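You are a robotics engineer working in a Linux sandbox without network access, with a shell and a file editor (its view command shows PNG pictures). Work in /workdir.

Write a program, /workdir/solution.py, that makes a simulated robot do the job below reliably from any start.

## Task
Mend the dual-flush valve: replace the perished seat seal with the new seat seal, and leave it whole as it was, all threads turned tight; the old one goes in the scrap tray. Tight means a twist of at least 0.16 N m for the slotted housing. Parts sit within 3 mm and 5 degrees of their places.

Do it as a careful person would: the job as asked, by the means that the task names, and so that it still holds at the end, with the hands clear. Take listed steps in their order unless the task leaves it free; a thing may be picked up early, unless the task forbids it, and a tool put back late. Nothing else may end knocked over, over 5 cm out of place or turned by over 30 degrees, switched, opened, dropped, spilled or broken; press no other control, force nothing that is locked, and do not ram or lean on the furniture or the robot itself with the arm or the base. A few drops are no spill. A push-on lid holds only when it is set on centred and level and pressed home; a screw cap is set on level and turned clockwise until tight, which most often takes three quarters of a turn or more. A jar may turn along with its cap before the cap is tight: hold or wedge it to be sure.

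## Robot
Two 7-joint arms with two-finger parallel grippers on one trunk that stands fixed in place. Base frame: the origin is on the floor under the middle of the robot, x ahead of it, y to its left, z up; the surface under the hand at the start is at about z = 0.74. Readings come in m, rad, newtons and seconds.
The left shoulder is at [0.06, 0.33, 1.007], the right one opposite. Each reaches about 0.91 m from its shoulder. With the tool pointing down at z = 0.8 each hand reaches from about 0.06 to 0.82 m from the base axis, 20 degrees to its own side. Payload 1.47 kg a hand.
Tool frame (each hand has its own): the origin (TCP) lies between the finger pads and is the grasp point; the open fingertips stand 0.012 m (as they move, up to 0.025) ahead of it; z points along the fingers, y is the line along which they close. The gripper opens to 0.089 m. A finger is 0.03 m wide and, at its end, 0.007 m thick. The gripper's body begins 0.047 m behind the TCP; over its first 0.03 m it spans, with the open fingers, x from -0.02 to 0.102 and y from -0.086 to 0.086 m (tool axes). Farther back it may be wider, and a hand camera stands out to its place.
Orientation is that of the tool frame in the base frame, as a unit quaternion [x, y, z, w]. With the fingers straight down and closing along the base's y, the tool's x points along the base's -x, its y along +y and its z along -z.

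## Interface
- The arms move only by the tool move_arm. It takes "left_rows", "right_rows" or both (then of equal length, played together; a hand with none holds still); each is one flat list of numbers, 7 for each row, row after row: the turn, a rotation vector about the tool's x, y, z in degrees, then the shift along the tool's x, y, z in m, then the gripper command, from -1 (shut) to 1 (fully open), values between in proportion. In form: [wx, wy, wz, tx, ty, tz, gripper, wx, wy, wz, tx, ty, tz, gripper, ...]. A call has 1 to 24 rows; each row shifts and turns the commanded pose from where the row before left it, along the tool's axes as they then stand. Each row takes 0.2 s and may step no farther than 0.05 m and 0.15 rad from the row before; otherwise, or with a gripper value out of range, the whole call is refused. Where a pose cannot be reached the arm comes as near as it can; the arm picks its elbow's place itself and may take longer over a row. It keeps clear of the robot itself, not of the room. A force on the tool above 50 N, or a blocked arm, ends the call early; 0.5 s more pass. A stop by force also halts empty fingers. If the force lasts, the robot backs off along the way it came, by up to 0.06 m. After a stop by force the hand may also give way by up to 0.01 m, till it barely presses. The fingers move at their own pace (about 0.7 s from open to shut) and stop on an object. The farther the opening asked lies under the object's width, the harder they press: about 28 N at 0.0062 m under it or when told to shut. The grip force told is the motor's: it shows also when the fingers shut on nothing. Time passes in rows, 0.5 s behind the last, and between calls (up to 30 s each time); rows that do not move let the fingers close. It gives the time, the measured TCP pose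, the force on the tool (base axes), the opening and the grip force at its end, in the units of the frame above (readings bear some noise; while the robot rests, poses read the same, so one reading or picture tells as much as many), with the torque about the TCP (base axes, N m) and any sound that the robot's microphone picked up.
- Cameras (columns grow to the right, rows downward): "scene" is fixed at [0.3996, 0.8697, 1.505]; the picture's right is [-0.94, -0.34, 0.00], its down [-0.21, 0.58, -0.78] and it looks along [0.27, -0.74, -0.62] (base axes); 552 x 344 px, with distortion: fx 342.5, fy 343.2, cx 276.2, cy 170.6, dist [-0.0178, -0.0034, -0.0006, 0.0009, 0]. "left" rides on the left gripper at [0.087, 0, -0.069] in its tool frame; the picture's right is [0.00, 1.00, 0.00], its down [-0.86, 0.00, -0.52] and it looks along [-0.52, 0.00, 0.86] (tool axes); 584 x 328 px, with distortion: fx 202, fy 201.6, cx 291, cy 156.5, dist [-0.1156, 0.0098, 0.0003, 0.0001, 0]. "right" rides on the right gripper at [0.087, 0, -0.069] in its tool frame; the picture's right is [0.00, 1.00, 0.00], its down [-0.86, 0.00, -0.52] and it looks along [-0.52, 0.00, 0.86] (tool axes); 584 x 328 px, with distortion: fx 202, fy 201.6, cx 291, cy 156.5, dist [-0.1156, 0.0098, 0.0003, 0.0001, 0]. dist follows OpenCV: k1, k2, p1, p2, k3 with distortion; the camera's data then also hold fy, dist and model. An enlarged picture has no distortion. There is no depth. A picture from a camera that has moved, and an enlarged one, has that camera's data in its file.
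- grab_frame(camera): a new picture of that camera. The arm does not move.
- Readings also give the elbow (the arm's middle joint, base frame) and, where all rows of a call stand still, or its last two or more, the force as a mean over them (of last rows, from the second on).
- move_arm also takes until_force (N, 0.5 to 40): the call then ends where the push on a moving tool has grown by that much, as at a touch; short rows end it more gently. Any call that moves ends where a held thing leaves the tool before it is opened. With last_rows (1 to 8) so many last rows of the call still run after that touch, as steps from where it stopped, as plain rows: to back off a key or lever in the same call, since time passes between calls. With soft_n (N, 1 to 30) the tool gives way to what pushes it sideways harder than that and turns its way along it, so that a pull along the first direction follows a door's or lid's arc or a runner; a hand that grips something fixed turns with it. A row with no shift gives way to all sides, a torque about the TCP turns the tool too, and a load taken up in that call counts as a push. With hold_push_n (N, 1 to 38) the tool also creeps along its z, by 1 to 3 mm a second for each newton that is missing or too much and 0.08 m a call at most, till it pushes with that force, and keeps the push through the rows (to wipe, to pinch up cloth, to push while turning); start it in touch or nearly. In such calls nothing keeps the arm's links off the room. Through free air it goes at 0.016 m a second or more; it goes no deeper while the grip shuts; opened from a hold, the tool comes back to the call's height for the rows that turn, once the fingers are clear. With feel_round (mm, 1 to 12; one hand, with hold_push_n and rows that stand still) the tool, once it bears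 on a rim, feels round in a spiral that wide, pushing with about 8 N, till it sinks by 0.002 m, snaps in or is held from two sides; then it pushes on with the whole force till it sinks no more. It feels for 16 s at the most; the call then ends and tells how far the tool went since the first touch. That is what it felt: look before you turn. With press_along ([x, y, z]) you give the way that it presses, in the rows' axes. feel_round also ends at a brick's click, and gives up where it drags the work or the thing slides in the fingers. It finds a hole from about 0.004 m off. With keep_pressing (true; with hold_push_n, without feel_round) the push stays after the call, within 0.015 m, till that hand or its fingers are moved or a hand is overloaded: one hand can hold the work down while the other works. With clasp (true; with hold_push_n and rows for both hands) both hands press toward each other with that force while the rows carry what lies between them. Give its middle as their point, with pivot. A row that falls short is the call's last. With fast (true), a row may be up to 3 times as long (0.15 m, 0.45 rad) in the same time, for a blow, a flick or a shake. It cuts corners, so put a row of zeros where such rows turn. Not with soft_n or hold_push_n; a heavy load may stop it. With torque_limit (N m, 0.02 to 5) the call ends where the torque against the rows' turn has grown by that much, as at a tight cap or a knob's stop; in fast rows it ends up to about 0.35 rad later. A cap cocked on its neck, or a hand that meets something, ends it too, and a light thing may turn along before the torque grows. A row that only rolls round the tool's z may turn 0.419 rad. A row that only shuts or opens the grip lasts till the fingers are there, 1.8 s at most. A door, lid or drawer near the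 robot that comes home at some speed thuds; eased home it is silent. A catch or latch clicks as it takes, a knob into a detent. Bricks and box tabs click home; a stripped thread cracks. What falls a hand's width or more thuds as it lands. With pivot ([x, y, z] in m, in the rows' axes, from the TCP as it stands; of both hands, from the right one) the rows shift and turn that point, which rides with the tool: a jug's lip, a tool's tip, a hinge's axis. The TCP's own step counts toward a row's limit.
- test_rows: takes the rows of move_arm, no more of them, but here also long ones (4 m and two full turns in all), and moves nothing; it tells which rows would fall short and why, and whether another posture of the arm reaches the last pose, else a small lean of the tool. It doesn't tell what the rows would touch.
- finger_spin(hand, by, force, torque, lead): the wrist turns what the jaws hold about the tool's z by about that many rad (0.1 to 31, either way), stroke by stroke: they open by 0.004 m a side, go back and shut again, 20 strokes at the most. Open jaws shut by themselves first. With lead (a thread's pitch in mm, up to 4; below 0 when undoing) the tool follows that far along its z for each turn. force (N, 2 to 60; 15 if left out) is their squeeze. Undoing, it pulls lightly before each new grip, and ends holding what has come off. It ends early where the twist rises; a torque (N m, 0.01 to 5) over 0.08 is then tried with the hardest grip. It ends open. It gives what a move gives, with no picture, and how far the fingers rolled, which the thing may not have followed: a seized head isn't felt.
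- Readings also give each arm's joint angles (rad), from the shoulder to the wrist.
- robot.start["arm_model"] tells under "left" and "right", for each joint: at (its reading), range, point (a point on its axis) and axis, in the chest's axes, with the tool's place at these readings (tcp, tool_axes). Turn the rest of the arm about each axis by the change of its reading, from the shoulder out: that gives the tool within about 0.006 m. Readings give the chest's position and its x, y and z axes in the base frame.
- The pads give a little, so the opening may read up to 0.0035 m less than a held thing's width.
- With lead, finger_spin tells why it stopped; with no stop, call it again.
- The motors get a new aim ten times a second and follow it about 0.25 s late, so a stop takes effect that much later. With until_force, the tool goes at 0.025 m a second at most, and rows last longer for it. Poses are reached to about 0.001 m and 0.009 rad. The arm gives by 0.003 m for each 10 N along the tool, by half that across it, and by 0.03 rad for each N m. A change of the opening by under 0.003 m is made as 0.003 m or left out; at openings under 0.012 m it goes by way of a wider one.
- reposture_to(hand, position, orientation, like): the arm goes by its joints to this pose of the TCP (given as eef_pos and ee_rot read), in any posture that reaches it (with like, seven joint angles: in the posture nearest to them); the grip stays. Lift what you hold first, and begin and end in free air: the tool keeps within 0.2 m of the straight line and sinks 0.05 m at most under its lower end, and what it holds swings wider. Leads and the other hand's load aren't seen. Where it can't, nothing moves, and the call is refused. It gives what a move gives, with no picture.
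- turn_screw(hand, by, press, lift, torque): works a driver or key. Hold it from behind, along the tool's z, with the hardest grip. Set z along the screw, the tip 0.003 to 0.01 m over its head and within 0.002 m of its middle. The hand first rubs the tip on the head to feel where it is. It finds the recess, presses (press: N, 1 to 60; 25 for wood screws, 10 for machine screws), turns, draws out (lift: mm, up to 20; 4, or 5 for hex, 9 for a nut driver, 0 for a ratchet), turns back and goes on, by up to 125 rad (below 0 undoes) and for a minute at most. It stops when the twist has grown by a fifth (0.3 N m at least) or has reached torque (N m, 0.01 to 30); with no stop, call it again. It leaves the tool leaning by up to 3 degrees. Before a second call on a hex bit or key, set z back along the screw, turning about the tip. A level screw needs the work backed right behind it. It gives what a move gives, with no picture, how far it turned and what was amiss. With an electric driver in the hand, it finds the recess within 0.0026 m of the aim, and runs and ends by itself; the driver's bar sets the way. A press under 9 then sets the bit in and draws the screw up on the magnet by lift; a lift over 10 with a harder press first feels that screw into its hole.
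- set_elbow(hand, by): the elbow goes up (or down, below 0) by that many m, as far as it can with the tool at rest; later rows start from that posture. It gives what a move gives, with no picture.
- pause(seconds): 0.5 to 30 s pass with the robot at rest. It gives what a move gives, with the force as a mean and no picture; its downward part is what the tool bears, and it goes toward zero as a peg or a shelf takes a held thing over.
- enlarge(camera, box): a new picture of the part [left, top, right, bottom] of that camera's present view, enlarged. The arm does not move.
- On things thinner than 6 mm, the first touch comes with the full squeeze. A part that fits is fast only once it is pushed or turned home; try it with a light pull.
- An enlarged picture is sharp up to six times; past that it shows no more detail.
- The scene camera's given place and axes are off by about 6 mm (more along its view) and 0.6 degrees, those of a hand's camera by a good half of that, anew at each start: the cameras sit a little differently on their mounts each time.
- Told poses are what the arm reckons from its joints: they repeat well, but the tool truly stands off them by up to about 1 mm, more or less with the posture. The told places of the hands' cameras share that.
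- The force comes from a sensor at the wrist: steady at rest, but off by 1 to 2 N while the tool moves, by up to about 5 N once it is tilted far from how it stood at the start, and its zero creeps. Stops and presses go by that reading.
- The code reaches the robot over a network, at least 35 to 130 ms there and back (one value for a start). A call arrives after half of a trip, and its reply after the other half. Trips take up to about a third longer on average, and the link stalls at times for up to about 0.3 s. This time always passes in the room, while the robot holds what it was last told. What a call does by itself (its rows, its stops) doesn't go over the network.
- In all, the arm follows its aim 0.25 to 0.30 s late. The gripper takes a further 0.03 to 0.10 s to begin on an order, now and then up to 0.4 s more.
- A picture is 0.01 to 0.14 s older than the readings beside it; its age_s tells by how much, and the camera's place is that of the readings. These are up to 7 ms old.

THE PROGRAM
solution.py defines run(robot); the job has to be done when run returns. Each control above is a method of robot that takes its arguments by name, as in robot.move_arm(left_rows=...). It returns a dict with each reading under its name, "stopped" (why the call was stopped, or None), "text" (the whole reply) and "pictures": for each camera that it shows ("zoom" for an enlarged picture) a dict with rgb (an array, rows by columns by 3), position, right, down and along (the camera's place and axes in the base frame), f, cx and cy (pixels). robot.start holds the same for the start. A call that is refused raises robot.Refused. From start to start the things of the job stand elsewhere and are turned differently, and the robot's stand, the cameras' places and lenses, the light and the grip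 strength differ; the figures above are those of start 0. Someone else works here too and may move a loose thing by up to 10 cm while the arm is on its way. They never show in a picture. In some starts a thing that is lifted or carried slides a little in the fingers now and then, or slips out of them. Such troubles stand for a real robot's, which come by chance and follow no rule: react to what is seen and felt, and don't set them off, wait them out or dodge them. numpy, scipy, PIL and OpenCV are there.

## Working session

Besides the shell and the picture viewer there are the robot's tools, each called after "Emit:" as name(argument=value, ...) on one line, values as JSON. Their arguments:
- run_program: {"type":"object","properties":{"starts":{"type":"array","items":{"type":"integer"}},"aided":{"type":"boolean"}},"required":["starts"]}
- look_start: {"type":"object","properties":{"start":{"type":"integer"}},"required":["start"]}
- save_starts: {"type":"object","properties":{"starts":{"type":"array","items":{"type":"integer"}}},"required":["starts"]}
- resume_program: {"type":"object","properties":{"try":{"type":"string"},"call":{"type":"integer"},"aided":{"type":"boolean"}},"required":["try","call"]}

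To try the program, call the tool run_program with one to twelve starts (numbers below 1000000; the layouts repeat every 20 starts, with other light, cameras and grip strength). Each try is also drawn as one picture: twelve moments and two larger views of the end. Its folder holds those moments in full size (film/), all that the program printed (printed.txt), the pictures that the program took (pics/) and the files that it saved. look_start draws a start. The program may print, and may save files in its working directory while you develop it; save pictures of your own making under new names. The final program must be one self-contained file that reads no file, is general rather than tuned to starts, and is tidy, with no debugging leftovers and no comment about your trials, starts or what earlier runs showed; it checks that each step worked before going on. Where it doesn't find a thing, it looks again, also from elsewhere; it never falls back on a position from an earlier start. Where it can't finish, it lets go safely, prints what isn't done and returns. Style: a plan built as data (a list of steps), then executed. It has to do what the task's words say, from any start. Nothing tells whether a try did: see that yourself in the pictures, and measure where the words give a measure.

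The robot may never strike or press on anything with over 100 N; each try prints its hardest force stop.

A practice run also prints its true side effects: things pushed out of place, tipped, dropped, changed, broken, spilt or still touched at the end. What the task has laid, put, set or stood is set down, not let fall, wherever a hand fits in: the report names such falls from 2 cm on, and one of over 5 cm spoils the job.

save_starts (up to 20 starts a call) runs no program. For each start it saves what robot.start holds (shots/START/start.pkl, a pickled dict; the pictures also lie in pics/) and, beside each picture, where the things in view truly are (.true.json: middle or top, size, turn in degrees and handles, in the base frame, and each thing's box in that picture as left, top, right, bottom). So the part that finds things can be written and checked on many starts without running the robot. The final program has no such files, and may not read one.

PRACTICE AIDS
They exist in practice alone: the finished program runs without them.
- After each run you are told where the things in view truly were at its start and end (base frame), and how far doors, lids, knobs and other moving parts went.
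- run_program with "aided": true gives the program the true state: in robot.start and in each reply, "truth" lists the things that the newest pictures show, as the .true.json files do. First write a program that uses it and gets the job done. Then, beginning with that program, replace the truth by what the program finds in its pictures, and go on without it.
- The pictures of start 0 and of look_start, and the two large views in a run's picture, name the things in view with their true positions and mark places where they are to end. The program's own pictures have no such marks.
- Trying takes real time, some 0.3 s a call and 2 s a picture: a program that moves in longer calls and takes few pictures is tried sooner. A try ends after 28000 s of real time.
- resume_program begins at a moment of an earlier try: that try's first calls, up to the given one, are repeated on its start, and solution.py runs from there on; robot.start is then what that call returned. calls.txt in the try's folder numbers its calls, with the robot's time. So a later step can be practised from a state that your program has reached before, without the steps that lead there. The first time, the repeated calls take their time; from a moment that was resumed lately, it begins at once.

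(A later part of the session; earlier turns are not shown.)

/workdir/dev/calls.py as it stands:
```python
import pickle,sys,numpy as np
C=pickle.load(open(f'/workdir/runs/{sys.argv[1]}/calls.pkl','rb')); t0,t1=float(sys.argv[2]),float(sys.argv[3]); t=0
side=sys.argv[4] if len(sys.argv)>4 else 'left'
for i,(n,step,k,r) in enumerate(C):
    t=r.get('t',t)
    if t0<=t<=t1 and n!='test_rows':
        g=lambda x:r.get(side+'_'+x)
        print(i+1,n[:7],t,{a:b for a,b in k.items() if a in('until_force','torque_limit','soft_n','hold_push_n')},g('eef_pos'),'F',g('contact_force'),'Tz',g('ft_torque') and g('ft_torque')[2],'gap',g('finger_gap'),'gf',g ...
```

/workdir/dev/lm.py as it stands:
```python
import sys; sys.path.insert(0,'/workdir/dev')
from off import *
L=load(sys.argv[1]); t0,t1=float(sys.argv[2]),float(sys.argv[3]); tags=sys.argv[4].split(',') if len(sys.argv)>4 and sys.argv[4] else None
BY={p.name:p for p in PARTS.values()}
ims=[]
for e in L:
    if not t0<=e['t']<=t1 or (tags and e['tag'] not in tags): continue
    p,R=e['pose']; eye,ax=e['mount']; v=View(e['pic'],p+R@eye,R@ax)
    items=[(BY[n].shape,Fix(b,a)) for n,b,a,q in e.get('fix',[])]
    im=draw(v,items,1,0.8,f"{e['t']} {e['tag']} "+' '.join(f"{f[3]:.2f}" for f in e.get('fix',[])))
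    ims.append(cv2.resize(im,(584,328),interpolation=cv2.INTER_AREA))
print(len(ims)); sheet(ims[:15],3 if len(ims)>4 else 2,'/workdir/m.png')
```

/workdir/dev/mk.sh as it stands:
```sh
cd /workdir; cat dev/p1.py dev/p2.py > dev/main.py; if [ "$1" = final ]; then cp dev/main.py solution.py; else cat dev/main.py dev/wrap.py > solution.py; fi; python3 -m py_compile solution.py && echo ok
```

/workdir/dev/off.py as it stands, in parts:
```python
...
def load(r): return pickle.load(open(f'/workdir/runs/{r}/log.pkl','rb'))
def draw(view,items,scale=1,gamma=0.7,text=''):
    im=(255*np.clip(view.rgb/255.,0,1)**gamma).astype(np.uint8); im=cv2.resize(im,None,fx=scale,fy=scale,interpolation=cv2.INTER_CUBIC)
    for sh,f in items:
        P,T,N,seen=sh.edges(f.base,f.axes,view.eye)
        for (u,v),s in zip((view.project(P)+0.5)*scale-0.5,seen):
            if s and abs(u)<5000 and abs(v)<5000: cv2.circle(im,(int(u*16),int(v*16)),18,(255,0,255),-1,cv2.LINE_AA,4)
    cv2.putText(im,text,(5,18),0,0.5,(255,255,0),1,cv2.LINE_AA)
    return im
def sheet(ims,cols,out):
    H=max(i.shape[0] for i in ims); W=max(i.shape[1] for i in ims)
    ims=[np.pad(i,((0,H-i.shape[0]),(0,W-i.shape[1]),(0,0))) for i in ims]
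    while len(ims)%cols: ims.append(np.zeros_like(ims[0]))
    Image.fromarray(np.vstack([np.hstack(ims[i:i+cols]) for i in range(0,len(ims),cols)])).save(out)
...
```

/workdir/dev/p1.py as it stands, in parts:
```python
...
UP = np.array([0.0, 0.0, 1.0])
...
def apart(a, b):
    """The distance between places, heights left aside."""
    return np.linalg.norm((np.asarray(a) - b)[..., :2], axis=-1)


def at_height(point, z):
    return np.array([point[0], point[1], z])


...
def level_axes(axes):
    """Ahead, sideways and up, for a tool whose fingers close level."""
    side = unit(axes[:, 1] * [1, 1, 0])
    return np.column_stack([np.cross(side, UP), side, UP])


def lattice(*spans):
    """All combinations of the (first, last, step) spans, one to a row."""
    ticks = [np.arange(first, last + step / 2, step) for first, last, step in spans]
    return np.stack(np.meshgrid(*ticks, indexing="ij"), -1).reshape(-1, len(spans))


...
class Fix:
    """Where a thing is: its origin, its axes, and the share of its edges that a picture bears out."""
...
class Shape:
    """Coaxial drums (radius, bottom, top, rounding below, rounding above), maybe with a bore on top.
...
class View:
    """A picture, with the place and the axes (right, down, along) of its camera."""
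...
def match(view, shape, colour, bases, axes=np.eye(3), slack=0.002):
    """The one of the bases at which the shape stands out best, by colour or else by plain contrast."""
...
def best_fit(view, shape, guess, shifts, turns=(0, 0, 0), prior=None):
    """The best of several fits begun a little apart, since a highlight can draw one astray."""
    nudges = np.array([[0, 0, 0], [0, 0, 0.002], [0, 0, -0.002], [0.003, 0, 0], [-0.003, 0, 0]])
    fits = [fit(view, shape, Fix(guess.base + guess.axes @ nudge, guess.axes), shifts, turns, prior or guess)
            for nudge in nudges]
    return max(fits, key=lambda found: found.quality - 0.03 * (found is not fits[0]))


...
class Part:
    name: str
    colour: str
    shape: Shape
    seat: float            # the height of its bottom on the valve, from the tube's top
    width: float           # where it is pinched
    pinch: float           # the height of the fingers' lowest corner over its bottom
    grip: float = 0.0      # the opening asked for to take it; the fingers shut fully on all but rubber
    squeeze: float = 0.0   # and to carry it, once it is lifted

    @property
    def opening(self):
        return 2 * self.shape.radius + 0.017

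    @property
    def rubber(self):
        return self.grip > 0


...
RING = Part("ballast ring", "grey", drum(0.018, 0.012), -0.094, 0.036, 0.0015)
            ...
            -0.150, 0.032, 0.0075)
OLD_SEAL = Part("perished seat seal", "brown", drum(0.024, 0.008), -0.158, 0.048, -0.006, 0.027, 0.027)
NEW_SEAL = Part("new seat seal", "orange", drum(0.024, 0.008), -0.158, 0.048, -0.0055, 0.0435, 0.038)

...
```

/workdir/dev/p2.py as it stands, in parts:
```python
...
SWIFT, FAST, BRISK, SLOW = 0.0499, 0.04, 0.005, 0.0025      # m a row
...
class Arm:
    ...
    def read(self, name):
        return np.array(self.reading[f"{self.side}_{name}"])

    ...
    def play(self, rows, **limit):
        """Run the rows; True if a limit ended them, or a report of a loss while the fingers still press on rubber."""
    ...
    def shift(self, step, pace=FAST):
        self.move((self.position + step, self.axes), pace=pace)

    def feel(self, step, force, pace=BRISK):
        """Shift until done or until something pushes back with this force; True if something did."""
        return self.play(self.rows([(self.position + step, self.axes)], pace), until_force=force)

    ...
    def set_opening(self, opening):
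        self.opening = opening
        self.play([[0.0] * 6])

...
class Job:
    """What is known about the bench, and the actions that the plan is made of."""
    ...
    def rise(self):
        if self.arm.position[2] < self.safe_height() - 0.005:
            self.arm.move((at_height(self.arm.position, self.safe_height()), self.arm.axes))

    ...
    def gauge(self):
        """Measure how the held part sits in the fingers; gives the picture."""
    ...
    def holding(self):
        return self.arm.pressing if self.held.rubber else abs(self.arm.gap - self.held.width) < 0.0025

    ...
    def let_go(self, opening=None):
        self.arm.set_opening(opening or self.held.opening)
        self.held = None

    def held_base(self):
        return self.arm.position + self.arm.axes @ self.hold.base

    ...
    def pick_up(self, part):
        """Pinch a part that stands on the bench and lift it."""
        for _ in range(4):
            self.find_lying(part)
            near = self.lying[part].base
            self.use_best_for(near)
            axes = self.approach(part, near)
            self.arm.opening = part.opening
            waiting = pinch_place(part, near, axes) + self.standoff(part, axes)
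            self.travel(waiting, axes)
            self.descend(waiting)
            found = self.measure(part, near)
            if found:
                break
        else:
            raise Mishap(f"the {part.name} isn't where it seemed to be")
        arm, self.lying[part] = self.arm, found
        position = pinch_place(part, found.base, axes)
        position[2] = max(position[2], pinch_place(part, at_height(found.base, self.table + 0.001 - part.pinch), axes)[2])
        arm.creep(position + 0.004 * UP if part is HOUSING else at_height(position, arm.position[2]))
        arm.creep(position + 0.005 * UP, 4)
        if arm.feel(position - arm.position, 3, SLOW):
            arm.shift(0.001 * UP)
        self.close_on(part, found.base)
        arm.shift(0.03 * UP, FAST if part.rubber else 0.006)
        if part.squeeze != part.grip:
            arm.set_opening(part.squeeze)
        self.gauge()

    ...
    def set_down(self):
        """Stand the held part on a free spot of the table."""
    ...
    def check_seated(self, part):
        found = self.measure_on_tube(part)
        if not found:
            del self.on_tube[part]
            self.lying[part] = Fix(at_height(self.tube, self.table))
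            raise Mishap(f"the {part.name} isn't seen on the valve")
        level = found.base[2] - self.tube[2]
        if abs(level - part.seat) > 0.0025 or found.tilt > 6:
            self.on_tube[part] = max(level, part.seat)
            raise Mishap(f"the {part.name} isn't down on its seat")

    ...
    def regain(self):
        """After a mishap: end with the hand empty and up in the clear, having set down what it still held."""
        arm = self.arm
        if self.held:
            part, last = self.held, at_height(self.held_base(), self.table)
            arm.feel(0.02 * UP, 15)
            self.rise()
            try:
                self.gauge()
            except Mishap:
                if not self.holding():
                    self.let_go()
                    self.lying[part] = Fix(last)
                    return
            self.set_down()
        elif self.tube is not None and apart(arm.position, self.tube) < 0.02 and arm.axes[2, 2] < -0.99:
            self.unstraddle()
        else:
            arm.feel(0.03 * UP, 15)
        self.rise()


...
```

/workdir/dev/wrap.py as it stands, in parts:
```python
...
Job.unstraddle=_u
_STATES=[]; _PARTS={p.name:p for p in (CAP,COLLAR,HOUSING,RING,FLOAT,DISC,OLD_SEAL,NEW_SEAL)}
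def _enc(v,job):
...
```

```bash
cd /workdir; cat runs/027_start21/dev.txt | sed -n 1,200p | cut -c1-220 | grep -n -i -B3 -A8 'trouble\|left the' | head -170
```

```text
12-  hand stop coll t=59.2 q=0.85 tilt=0.9 err=[1.4, 0.6, -0.5] T=0 yaw=-87.0
13-     slide [0.1, -0.1, -1.2] gap 0.0376 gf 23.0
14-  spot at [-0.14 -0.16]
15:   ! t=65.5 ['stopped in row 5 (right hand): the held thing left the tool; the commanded pose is now the measured one']
16:Trouble while trying to take off the stop collar: stopped in row 5 (right hand): the held thing left the tool; the commanded pose is now the measured one
17-  spot stop coll t=71.8 q=1.00 tilt=0.0 err=[0.8, 0.1, 0.7] T=180 yaw=-104.0
18-  near stop coll t=80.0 q=0.98 tilt=0.0 err=[0.4, 0.3, 0.3] T=180 yaw=-104.0
19-  hand stop coll t=88.1 q=0.94 tilt=0.1 err=[0.1, 0.0, -0.3] T=180 yaw=-104.0
20-     slide [-0.2, 0.1, -0.2] gap 0.0376 gf 22.6
21-  spot at [-0.14 -0.16]
22-  near stop coll t=105.5 q=0.98 tilt=0.0 err=[4.8, 0.0, -29.7] T=180 yaw=-104.0
23-# unscrew the housing t=105.5 call=85
24-  palm -47.5 [0.62, 0.6, -0.54, 1.4, 0.31, 1.23, -3.04]
--
52-# fit the new seal t=348.3 call=227
53-  spot new seat  t=351.9 q=0.99 tilt=0.0 err=[-0.4, -0.9, 0.7] T=0 yaw=-103.0
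54-  near new seat  t=359.9 q=1.00 tilt=0.0 err=[-0.1, 0.7, 0.5] T=0 yaw=-103.0
55:   ! t=367.0 ['stopped in row 1 (right hand): the held thing left the tool; the commanded pose is now the measured one']
56-  hand new seat  t=369.0 q=0.82 tilt=0.5 err=[-0.0, 0.7, 24.1] T=0 yaw=-103.0
57-     slide [-0.4, 0.1, -6.7] gap 0.0388 gf 3.2
58-  hand new seat  t=375.3 q=0.94 tilt=0.7 err=[-7.3, -310.7, 237.8] T=0 yaw=-103.0
59-     slide [-0.6, 0.1, -6.7] gap 0.0388 gf 3.6
60-  down -0.1 [-1.5  0.6  0.7] stops 2
61-  seat new seat  t=396.2 q=0.89 tilt=0.4 err=[-7.4, -310.1, 65.7] T=0 yaw=-103.0
62-     level -0.0
63-# fit the lift disc t=396.2 call=259
--
85-  near ballast r t=505.5 q=0.89 tilt=0.0 at=[479.7, -528.6, 740.3]
86-  hand ballast r t=512.8 q=0.87 tilt=0.1 at=[479.7, -528.6, 770.3]
87-     slide [0.7, 0.0, -0.1] gap 0.036 gf 23.0
88:   ! t=514.2 ['stopped in row 4 (right hand): the held thing left the tool; the commanded pose is now the measured one']
89:Trouble while trying to fit the ballast ring: stopped in row 4 (right hand): the held thing left the tool; the commanded pose is now the measured one
90-  spot ballast r t=520.2 q=1.00 tilt=0.0 at=[489.3, -509.2, 740.7]
91-  near ballast r t=528.3 q=0.84 tilt=0.0 at=[488.8, -507.3, 740.5]
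92-  hand ballast r t=535.9 q=0.83 tilt=0.3 at=[488.7, -507.6, 769.4]
93-     slide [1.0, 0.1, -0.3] gap 0.0356 gf 22.9
94-  hand ballast r t=542.5 q=0.90 tilt=0.6 at=[659.6, -190.4, 987.8]
95-     slide [0.4, 0.0, -5.3] gap 0.0352 gf 23.0
96-  down 0.8 [-1.6  0.2  0.6] stops 1
97-  seat ballast r t=558.0 q=0.89 tilt=3.2 at=[660.6, -188.9, 882.9]
98-     level -2.8
99:Trouble while trying to fit the ballast ring: the ballast ring isn't down on its seat
100:   ! t=571.0 ['stopped in row 1 (right hand): the held thing left the tool; the commanded pose is now the measured one']
101:Trouble while trying to fit the ballast ring: stopped in row 1 (right hand): the held thing left the tool; the commanded pose is now the measured one
102-   ! t=573.7 ['stopped in row 3 (right hand): the force on the tool passed its limit at 50 N (the readings are from after the stop); the commanded pose is now the measured one']
103:Trouble while getting clear: stopped in row 3 (right hand): the force on the tool passed its limit at 50 N (the readings are from after the stop); the commanded pose is now the measured one
104-   ! t=576.8 ['stopped in row 3 (right hand): the force on the tool passed its limit at 50 N (the readings are from after the stop); the commanded pose is now the measured one']
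105:Trouble while getting clear: stopped in row 3 (right hand): the force on the tool passed its limit at 50 N (the readings are from after the stop); the commanded pose is now the measured one
106:   ! t=579.8 ['stopped in row 2 (right hand): the held thing left the tool; the commanded pose is now the measured one']
107:Trouble while getting clear: stopped in row 2 (right hand): the held thing left the tool; the commanded pose is now the measured one
108-  seat ballast r t=587.3 NONE true=None seen=False
109-  spot ballast r t=590.6 NONE true=None seen=False
110-  spot ballast r t=591.9 NONE true=None seen=False
111-  spot ballast r t=594.1 NONE true=None seen=False
112-  spot ballast r t=597.3 NONE true=None seen=False
113-  spot ballast r t=599.9 NONE true=None seen=False
114-  spot ballast r t=603.2 NONE true=None seen=False
115-  spot ballast r t=606.6 NONE true=None seen=False
--
117-  spot ballast r t=613.0 NONE true=None seen=False
118-  spot ballast r t=622.3 NONE true=None seen=False
119-  spot ballast r t=624.3 NONE true=None seen=False
120:Trouble while trying to fit the ballast ring: the ballast ring is nowhere to be seen
121-  seat ballast r t=635.6 NONE true=None seen=False
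122-  spot ballast r t=638.8 NONE true=None seen=False
123-  spot ballast r t=640.1 NONE true=None seen=False
124-  spot ballast r t=642.3 NONE true=None seen=False
125-  spot ballast r t=644.8 NONE true=None seen=False
126-  spot ballast r t=647.3 NONE true=None seen=False
127-  spot ballast r t=650.7 NONE true=None seen=False
128-  spot ballast r t=654.3 NONE true=None seen=False
--
130-  spot ballast r t=660.7 NONE true=None seen=False
131-  spot ballast r t=668.7 NONE true=None seen=False
132-  spot ballast r t=670.9 NONE true=None seen=False
133:Trouble while trying to fit the ballast ring: the ballast ring is nowhere to be seen
134-# take the hands clear t=673.1 call=479
135-Not done: fit the ballast ring; fit the housing; screw the housing tight; fit the stop collar; press on the top cap
```

```bash
cd /workdir; python3 dev/lm.py 027_start21 0 2000 measure_on_tube
```

```text
6
```

View /workdir/m.png

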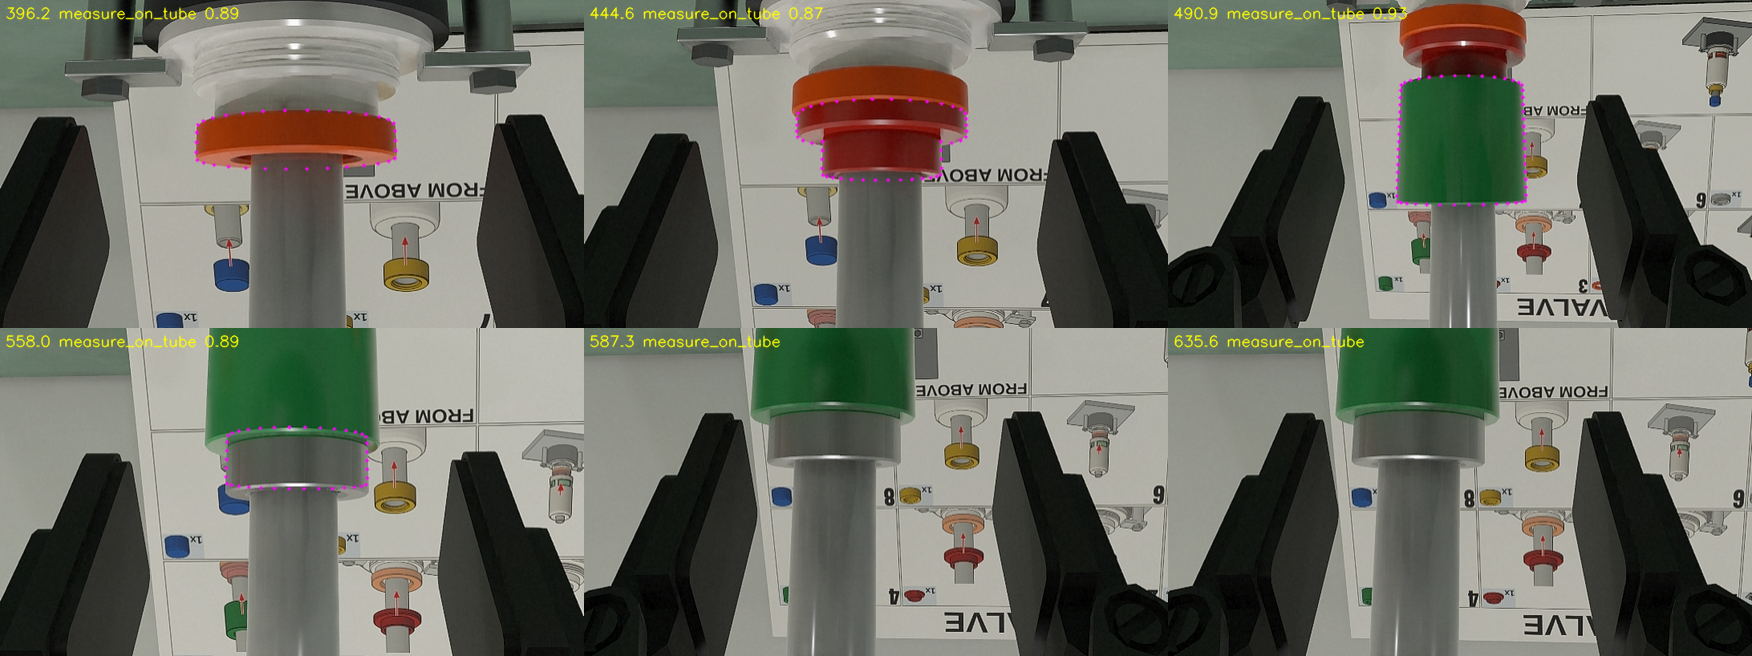

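```bash
cd /workdir; cat > dev/t12.py <<'E'
import sys; sys.path.insert(0,'/workdir/dev')
from off import *
import glob
ims=[]
for r in sorted(glob.glob('/workdir/runs/027*')):
    r=r.split('/')[-1]; L=load(r); S=pickle.load(open(f'/workdir/runs/{r}/states.pkl','rb')); tube=S[-1]['job']['tube']
    for e in L:
        if e['tag']!='measure_on_tube' or 'ballast' not in e['step']: continue
        p,R=e['pose']; eye,ax=e['mount']; v=View(e['pic'],p+R@eye,R@ax); frame=level_axes(R); part=RING; seat=tube+part.seat*UP
        for sh in (part.shape,Shape(((0.0175,0.0,0.0115,0.0,None),(0.018,0.0115,0.012,0.0,0.0))),Shape(((0.018,0.0,0.012,None,None),))):
            grid = seat + lattice((0, 0, 1), (-0.002, 0.002, 0.001), (-0.003, 0.02, 0.001)) @ frame.T
            g=match(v,sh,None,grid,frame,0.0015); f=best_fit(v,sh,g,[0.001,0.0015,0.003],[3,3,0],Fix(at_height(seat,g.base[2]),frame))
            s=f"{r[4:]} {e['t']} g={g.quality:.2f} {(g.base[2]-seat[2])*1e3:.1f} f={f.quality:.2f} {(f.base[2]-seat[2])*1e3:.1f} {f.tilt:.1f}"; print(s)
            ims.append(draw(v,[(sh,f)],1,0.8,s))
sheet(ims[:15],3,'/workdir/m.png')
E
python3 dev/t12.py
```

```text
start21 558.0 g=0.89 -3.0 f=0.89 -2.8 3.2
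start21 558.0 g=0.83 -1.0 f=0.80 -0.2 0.8
start21 558.0 g=1.00 0.5 f=0.70 0.5 0.4
start21 587.3 g=0.47 -3.0 f=0.47 -3.6 2.6
start21 587.3 g=0.47 -3.0 f=0.44 -3.5 3.1
start21 587.3 g=0.54 15.5 f=0.75 15.4 0.8
start21 635.6 g=0.48 -2.5 f=0.50 -3.7 2.5
start21 635.6 g=0.45 -2.3 f=0.41 -3.3 3.5
start21 635.6 g=0.63 0.0 f=0.33 -0.1 0.7
start22 477.1 g=0.82 -1.5 f=0.84 -2.2 3.1
start22 477.1 g=0.78 -1.0 f=0.69 -1.0 3.2
start22 477.1 g=1.00 -0.6 f=1.00 -0.6 0.3
start23 472.0 g=0.80 -1.0 f=0.85 -0.4 0.9
start23 472.0 g=0.78 -1.0 f=0.80 -0.5 0.8
start23 472.0 g=1.00 -0.8 f=1.00 -0.8 0.2
```

View /workdir/m.png

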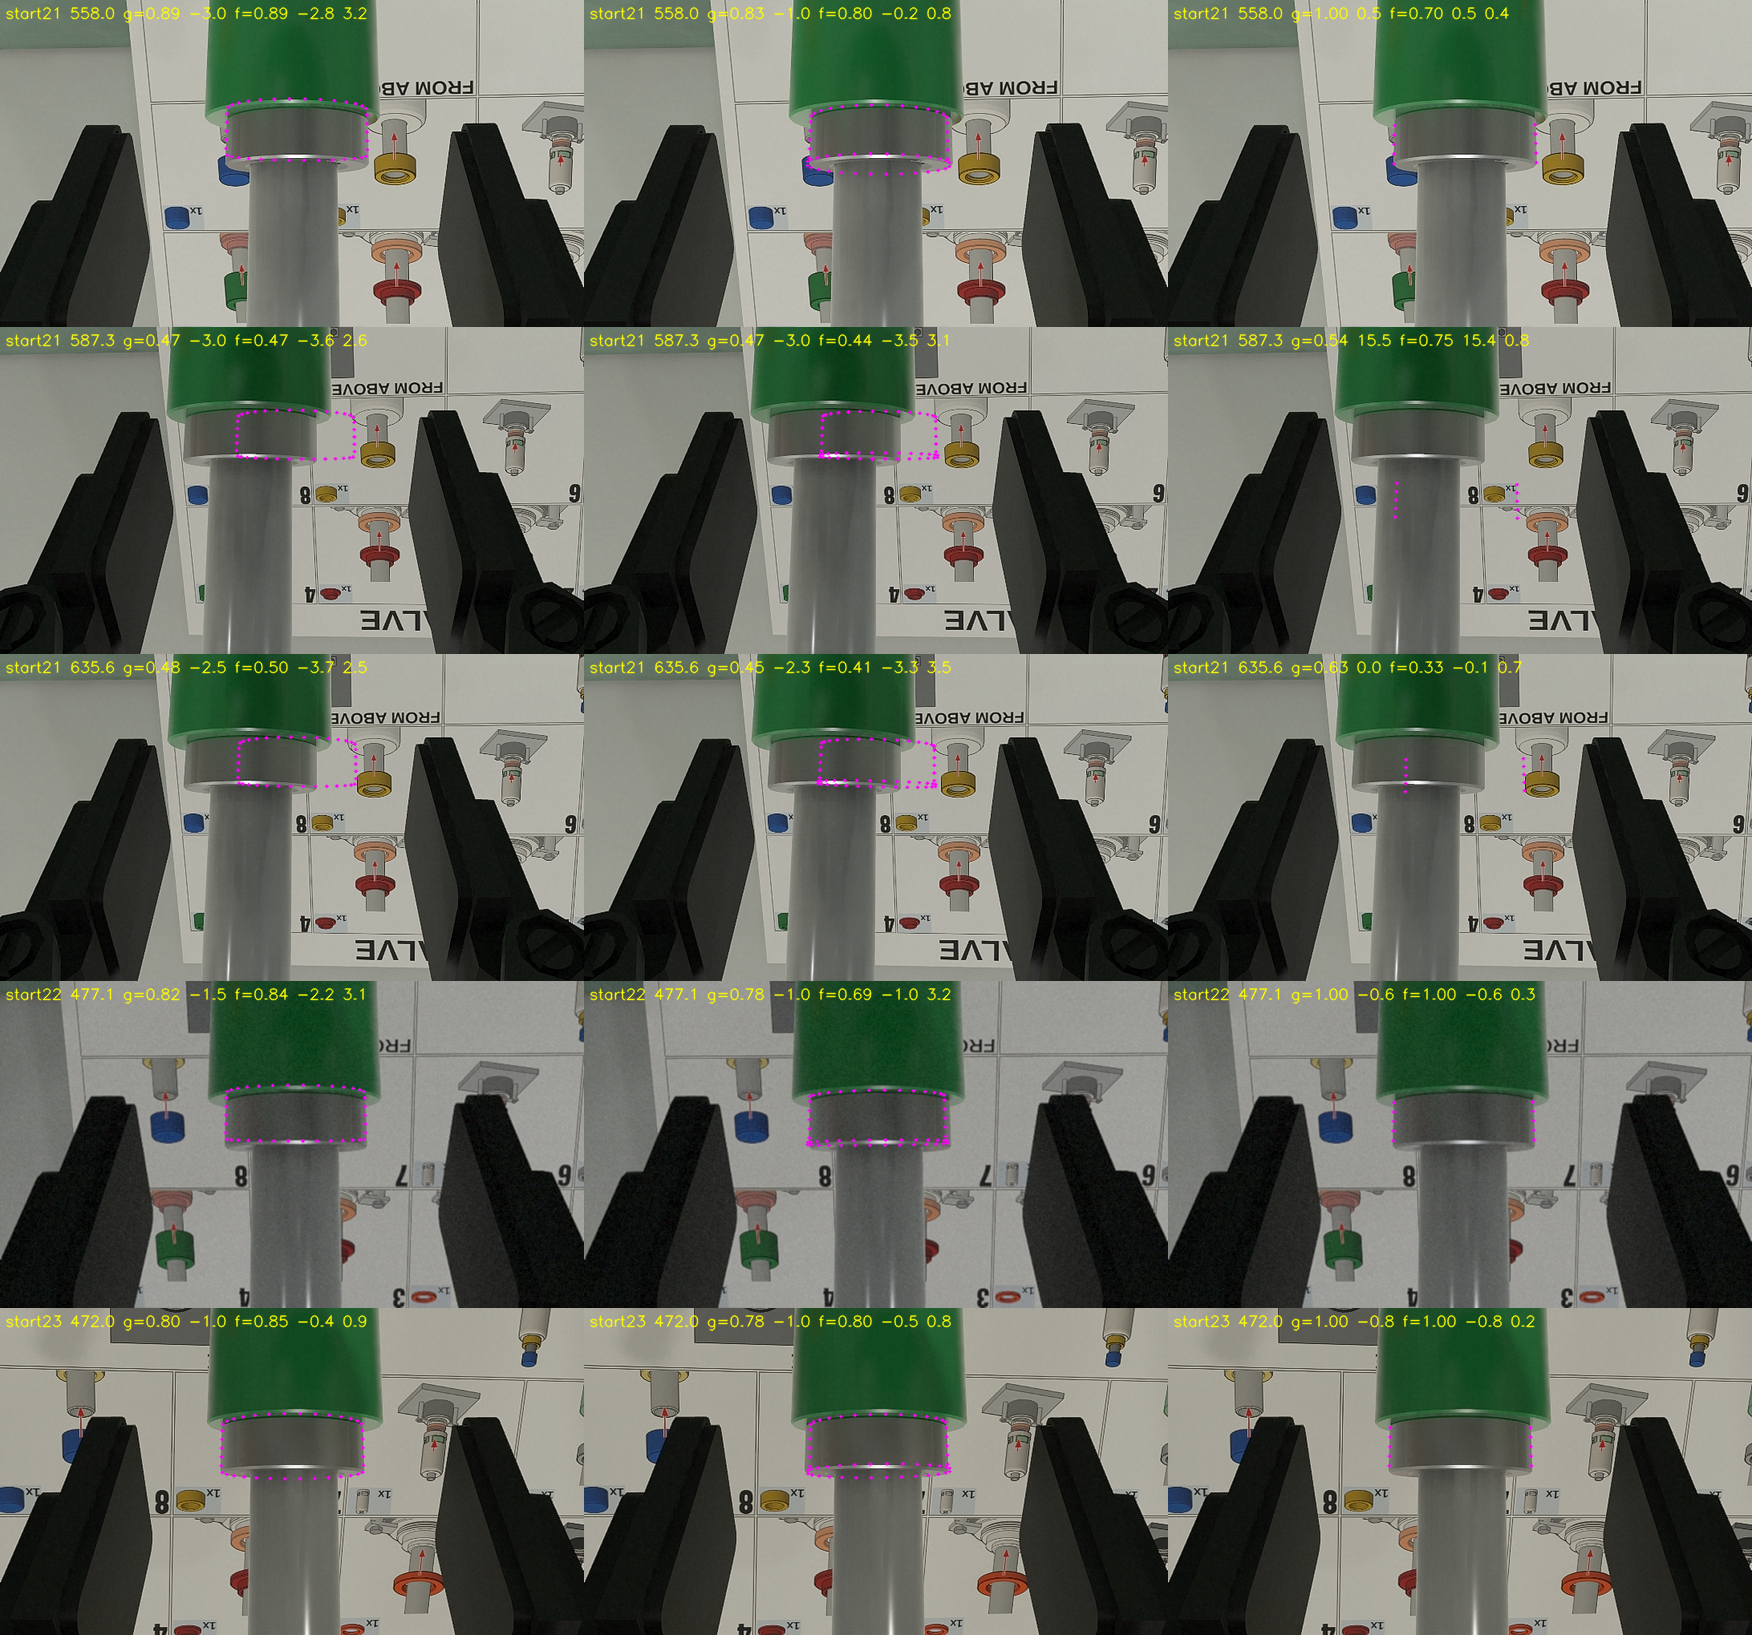

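```bash
cd /workdir; python3 dev/calls.py 027_start21 556 590 right | cut -c1-220; ls runs/027_start21 runs/027_start21/film; cat runs/027_start21/printed.txt | tail -20
```

```text
368 move_ar 556.3 {} [0.6537, -0.1883, 0.9231] F [-1.6, 0.4, 0.3] Tz -0.04 gap 0.0536 gf 0.1  
369 move_ar 558.0 {} [0.5941, -0.1853, 0.9229] F [-2.0, 0.8, -0.3] Tz -0.08 gap 0.0536 gf 0.0  
370 enlarge 558.0 {} None F None Tz None gap None gf None  
371 move_ar 560.2 {'until_force': 15} [0.5939, -0.1846, 0.9534] F [-1.7, 0.3, -0.1] Tz -0.03 gap 0.0536 gf 0.1  
372 move_ar 561.6 {} [0.5943, -0.1857, 1.0459] F [-1.5, 0.4, -0.1] Tz -0.04 gap 0.0536 gf 0.2  
373 move_ar 562.9 {} [0.5958, -0.1865, 0.9347] F [-1.5, 0.5, 0.2] Tz -0.05 gap 0.0536 gf 0.1  
374 move_ar 564.3 {'until_force': 8} [0.5945, -0.1863, 0.916] F [-1.3, 0.4, 0.1] Tz -0.03 gap 0.0536 gf 0.0  
375 move_ar 567.6 {'until_force': 6} [0.6558, -0.1896, 0.9151] F [-1.7, 0.2, -0.2] Tz -0.02 gap 0.0536 gf 0.1  
376 move_ar 568.9 {} [0.6558, -0.1896, 0.9153] F [-1.4, 0.5, 0.6] Tz -0.05 gap 0.0352 gf 22.6  
377 move_ar 570.3 {'until_force': 14} [0.6565, -0.1899, 0.9287] F [-1.7, 0.5, 0.1] Tz -0.05 gap 0.0352 gf 0.1  
378 move_ar 571.0 {} [0.6562, -0.1893, 0.9287] F [-0.1, 2.5, 0.1] Tz -0.05 gap 0.022 gf 22.9 stopped in row 1 (right hand): the held thing left the tool; the comma 
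379 move_ar 572.4 {'until_force': 15} [0.6562, -0.1892, 0.9288] F [-3.1, 1.2, 0.0] Tz -0.21 gap 0.022 gf 22.7 stopped in row 4 (right hand): the force on the tool changed by as muc 
380 move_ar 573.7 {} [0.6485, -0.1986, 0.9633] F [10.5, -2.5, -3.3] Tz -0.1 gap 0.0216 gf 23.2 stopped in row 3 (right hand): the force on the tool passed its limit  
381 move_ar 575.5 {'until_force': 15} [0.6485, -0.1986, 0.9641] F [6.3, 2.5, -9.2] Tz -0.2 gap 0.0216 gf 22.6 stopped in row 5 (right hand): the force on the tool changed by as muc 
382 move_ar 576.8 {} [0.6432, -0.2015, 0.9913] F [5.6, 1.8, -2.0] Tz -0.19 gap 0.0216 gf 22.2 stopped in row 3 (right hand): the force on the tool passed its limit  
383 move_ar 578.4 {'until_force': 15} [0.6428, -0.2015, 0.9918] F [6.8, 2.3, -9.9] Tz -0.12 gap 0.0216 gf 22.5 stopped in row 4 (right hand): the force on the tool changed by as muc 
384 move_ar 579.8 {} [0.6386, -0.2015, 1.0498] F [-1.6, 0.5, 0.4] Tz -0.04 gap 0.0 gf 18.5 stopped in row 2 (right hand): the held thing left the tool; the comma 
385 move_ar 581.4 {'until_force': 15} [0.6387, -0.2008, 1.0701] F [-1.4, 0.5, 0.1] Tz -0.04 gap 0.0 gf 18.8  
386 enlarge 581.4 {} None F None Tz None gap None gf None  
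387 move_ar 582.9 {} [0.639, -0.2016, 1.0697] F [-1.5, 0.6, 0.2] Tz -0.05 gap 0.0532 gf 0.1  
389 move_ar 584.3 {} [0.5951, -0.186, 1.0458] F [-1.5, 0.6, 0.1] Tz -0.05 gap 0.0532 gf 0.0  
390 move_ar 585.7 {} [0.5957, -0.1873, 0.9352] F [-1.6, 0.5, 0.1] Tz -0.05 gap 0.0532 gf 0.0  
391 move_ar 587.3 {'until_force': 8} [0.5952, -0.1864, 0.9158] F [-1.7, 0.4, 0.1] Tz -0.04 gap 0.0532 gf 0.0  
392 enlarge 587.3 {} None F None Tz None gap None gf None  
393 move_ar 589.0 {} [0.5942, -0.1861, 1.0457] F [-1.4, 0.4, 0.2] Tz -0.04 gap 0.0888 gf 0.1  
runs/027_start21:
calls.pkl
calls.txt
dev.txt
film
film.png
log.pkl
pics
printed.txt
solution.py
states.pkl

runs/027_start21/film:
00_0s.png
01_23s.png
02_60s.png
03_86s.png
04_112s.png
05_160s.png
06_204s.png
07_287s.png
08_360s.png
09_449s.png
10_618s.png
11_676s.png
Trouble while trying to fit the ballast ring: the ballast ring isn't down on its seat
Trouble while trying to fit the ballast ring: stopped in row 1 (right hand): the held thing left the tool; the commanded pose is now the measured one
Trouble while getting clear: stopped in row 3 (right hand): the force on the tool passed its limit at 50 N (the readings are from after the stop); the commanded pose is n
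Trouble while getting clear: stopped in row 3 (right hand): the force on the tool passed its limit at 50 N (the readings are from after the stop); the commanded pose is n
Trouble while getting clear: stopped in row 2 (right hand): the held thing left the tool; the commanded pose is now the measured one
Trouble while trying to fit the ballast ring: the ballast ring is nowhere to be seen
Trouble while trying to fit the ballast ring: the ballast ring is nowhere to be seen
Not done: fit the ballast ring; fit the housing; screw the housing tight; fit the stop collar; press on the top cap
```

View /workdir/runs/027_start21/film.png

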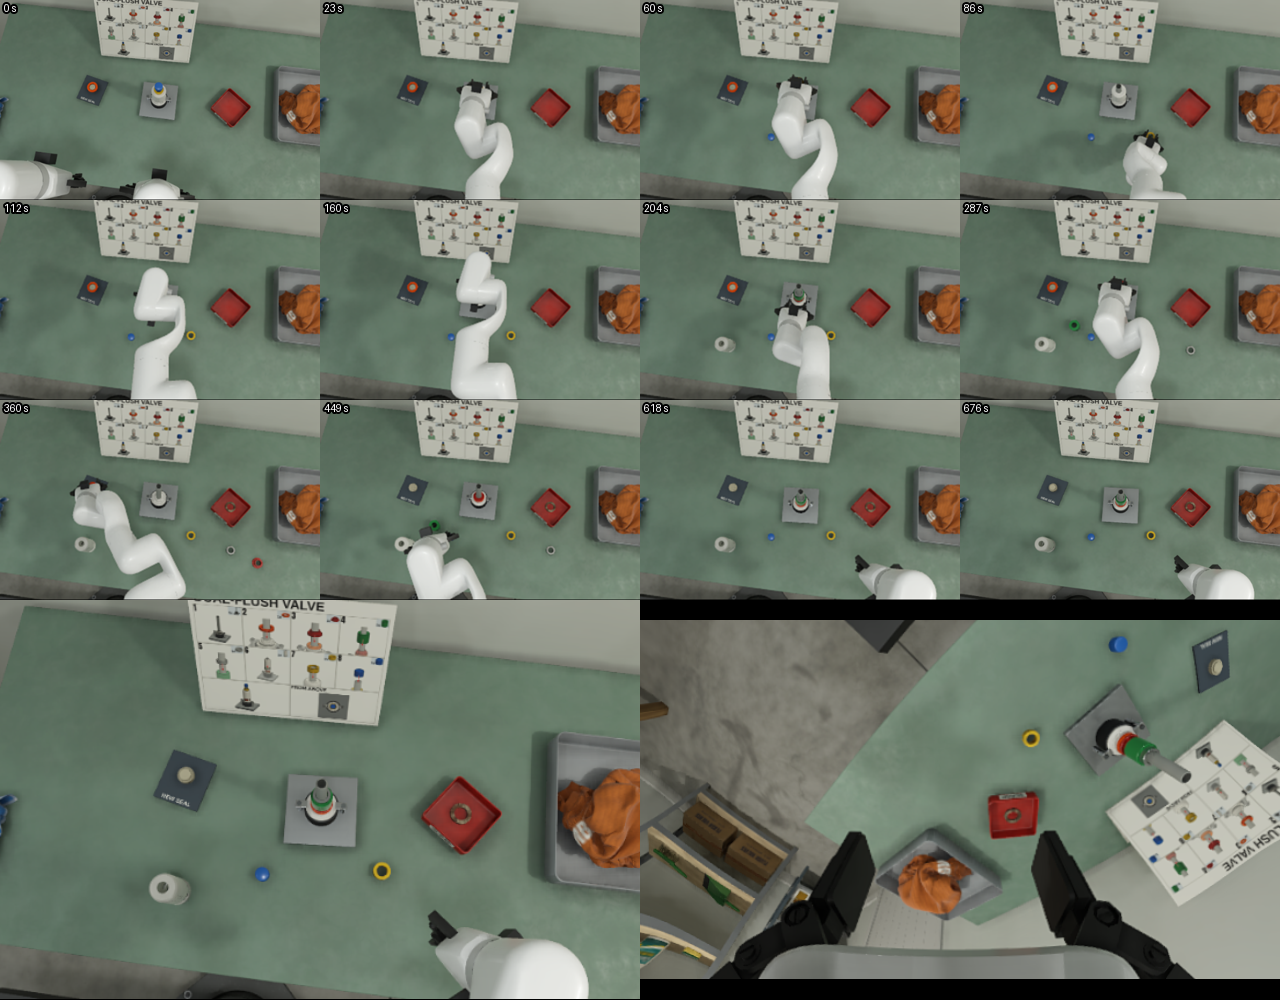

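```bash
cd /workdir; python3 - <<'E'
import re
p=open('dev/p1.py').read()
p=p.replace('''    grip: float = 0.0      # the opening asked for to take it; the fingers shut fully on all but rubber
    squeeze: float = 0.0   # and to carry it, once it is lifted
''','''    grip: float = 0.0      # the opening asked for to hold it; the fingers shut fully on all but rubber
''').replace("-0.006, 0.027, 0.027)","-0.006, 0.027)").replace("-0.0055, 0.0435, 0.038)","-0.006, 0.034)")
open('dev/p1.py','w').write(p)
p=open('dev/p2.py').read()
p=p.replace('''        arm.shift(0.03 * UP, FAST if part.rubber else 0.006)
        if part.squeeze != part.grip:
            arm.set_opening(part.squeeze)
''','''        arm.shift((0.049 if part.rubber else 0.03) * UP, SWIFT if part.rubber else 0.006)
''')
p=p.replace("if abs(level - part.seat) > 0.0025 or found.tilt > 6:","if level > part.seat + 0.0025 or found.tilt > 6:")
old=p[p.index("        if self.held:\n            part, last"):p.index("        elif self.tube is not None and apart(arm.position")]
new='''        if self.held:
            arm.play([[0.0] * 6] * 2)
        if self.held and not self.holding():
            self.lying[self.held] = Fix(at_height(self.held_base(), self.table))
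            self.let_go()
            arm.feel(0.03 * UP, 15)
        elif self.held:
            arm.feel(0.02 * UP, 15)
            self.rise()
            self.gauge()
            self.set_down()
'''
p=p.replace(old,new)
open('dev/p2.py','w').write(p)
w=open('dev/wrap.py').read()
w=w.replace("_STATES=[];",'''_rg=Job.regain
def _r(j):
    part=j.held; a=j.arm
    if part:
        at=j.held_base(); j.robot.grab_frame(camera='scene'); j.robot.pause(seconds=2); j.robot.grab_frame(camera='scene'); t=_T.get(part.name)
        print('  LOSS',part.name,'t',_S['t'],'hand at',np.round(at-at_height(j.tube,j.table),3),'now',t and (np.round(np.array(t['centre'])-at_height(j.tube,j.table),3),t['tilt']),part.name in _S['seen'])
    _rg(j)
Job.regain=_r
_STATES=[];''')
open('dev/wrap.py','w').write(w)
E
sh dev/mk.sh
```

```text
ok
```

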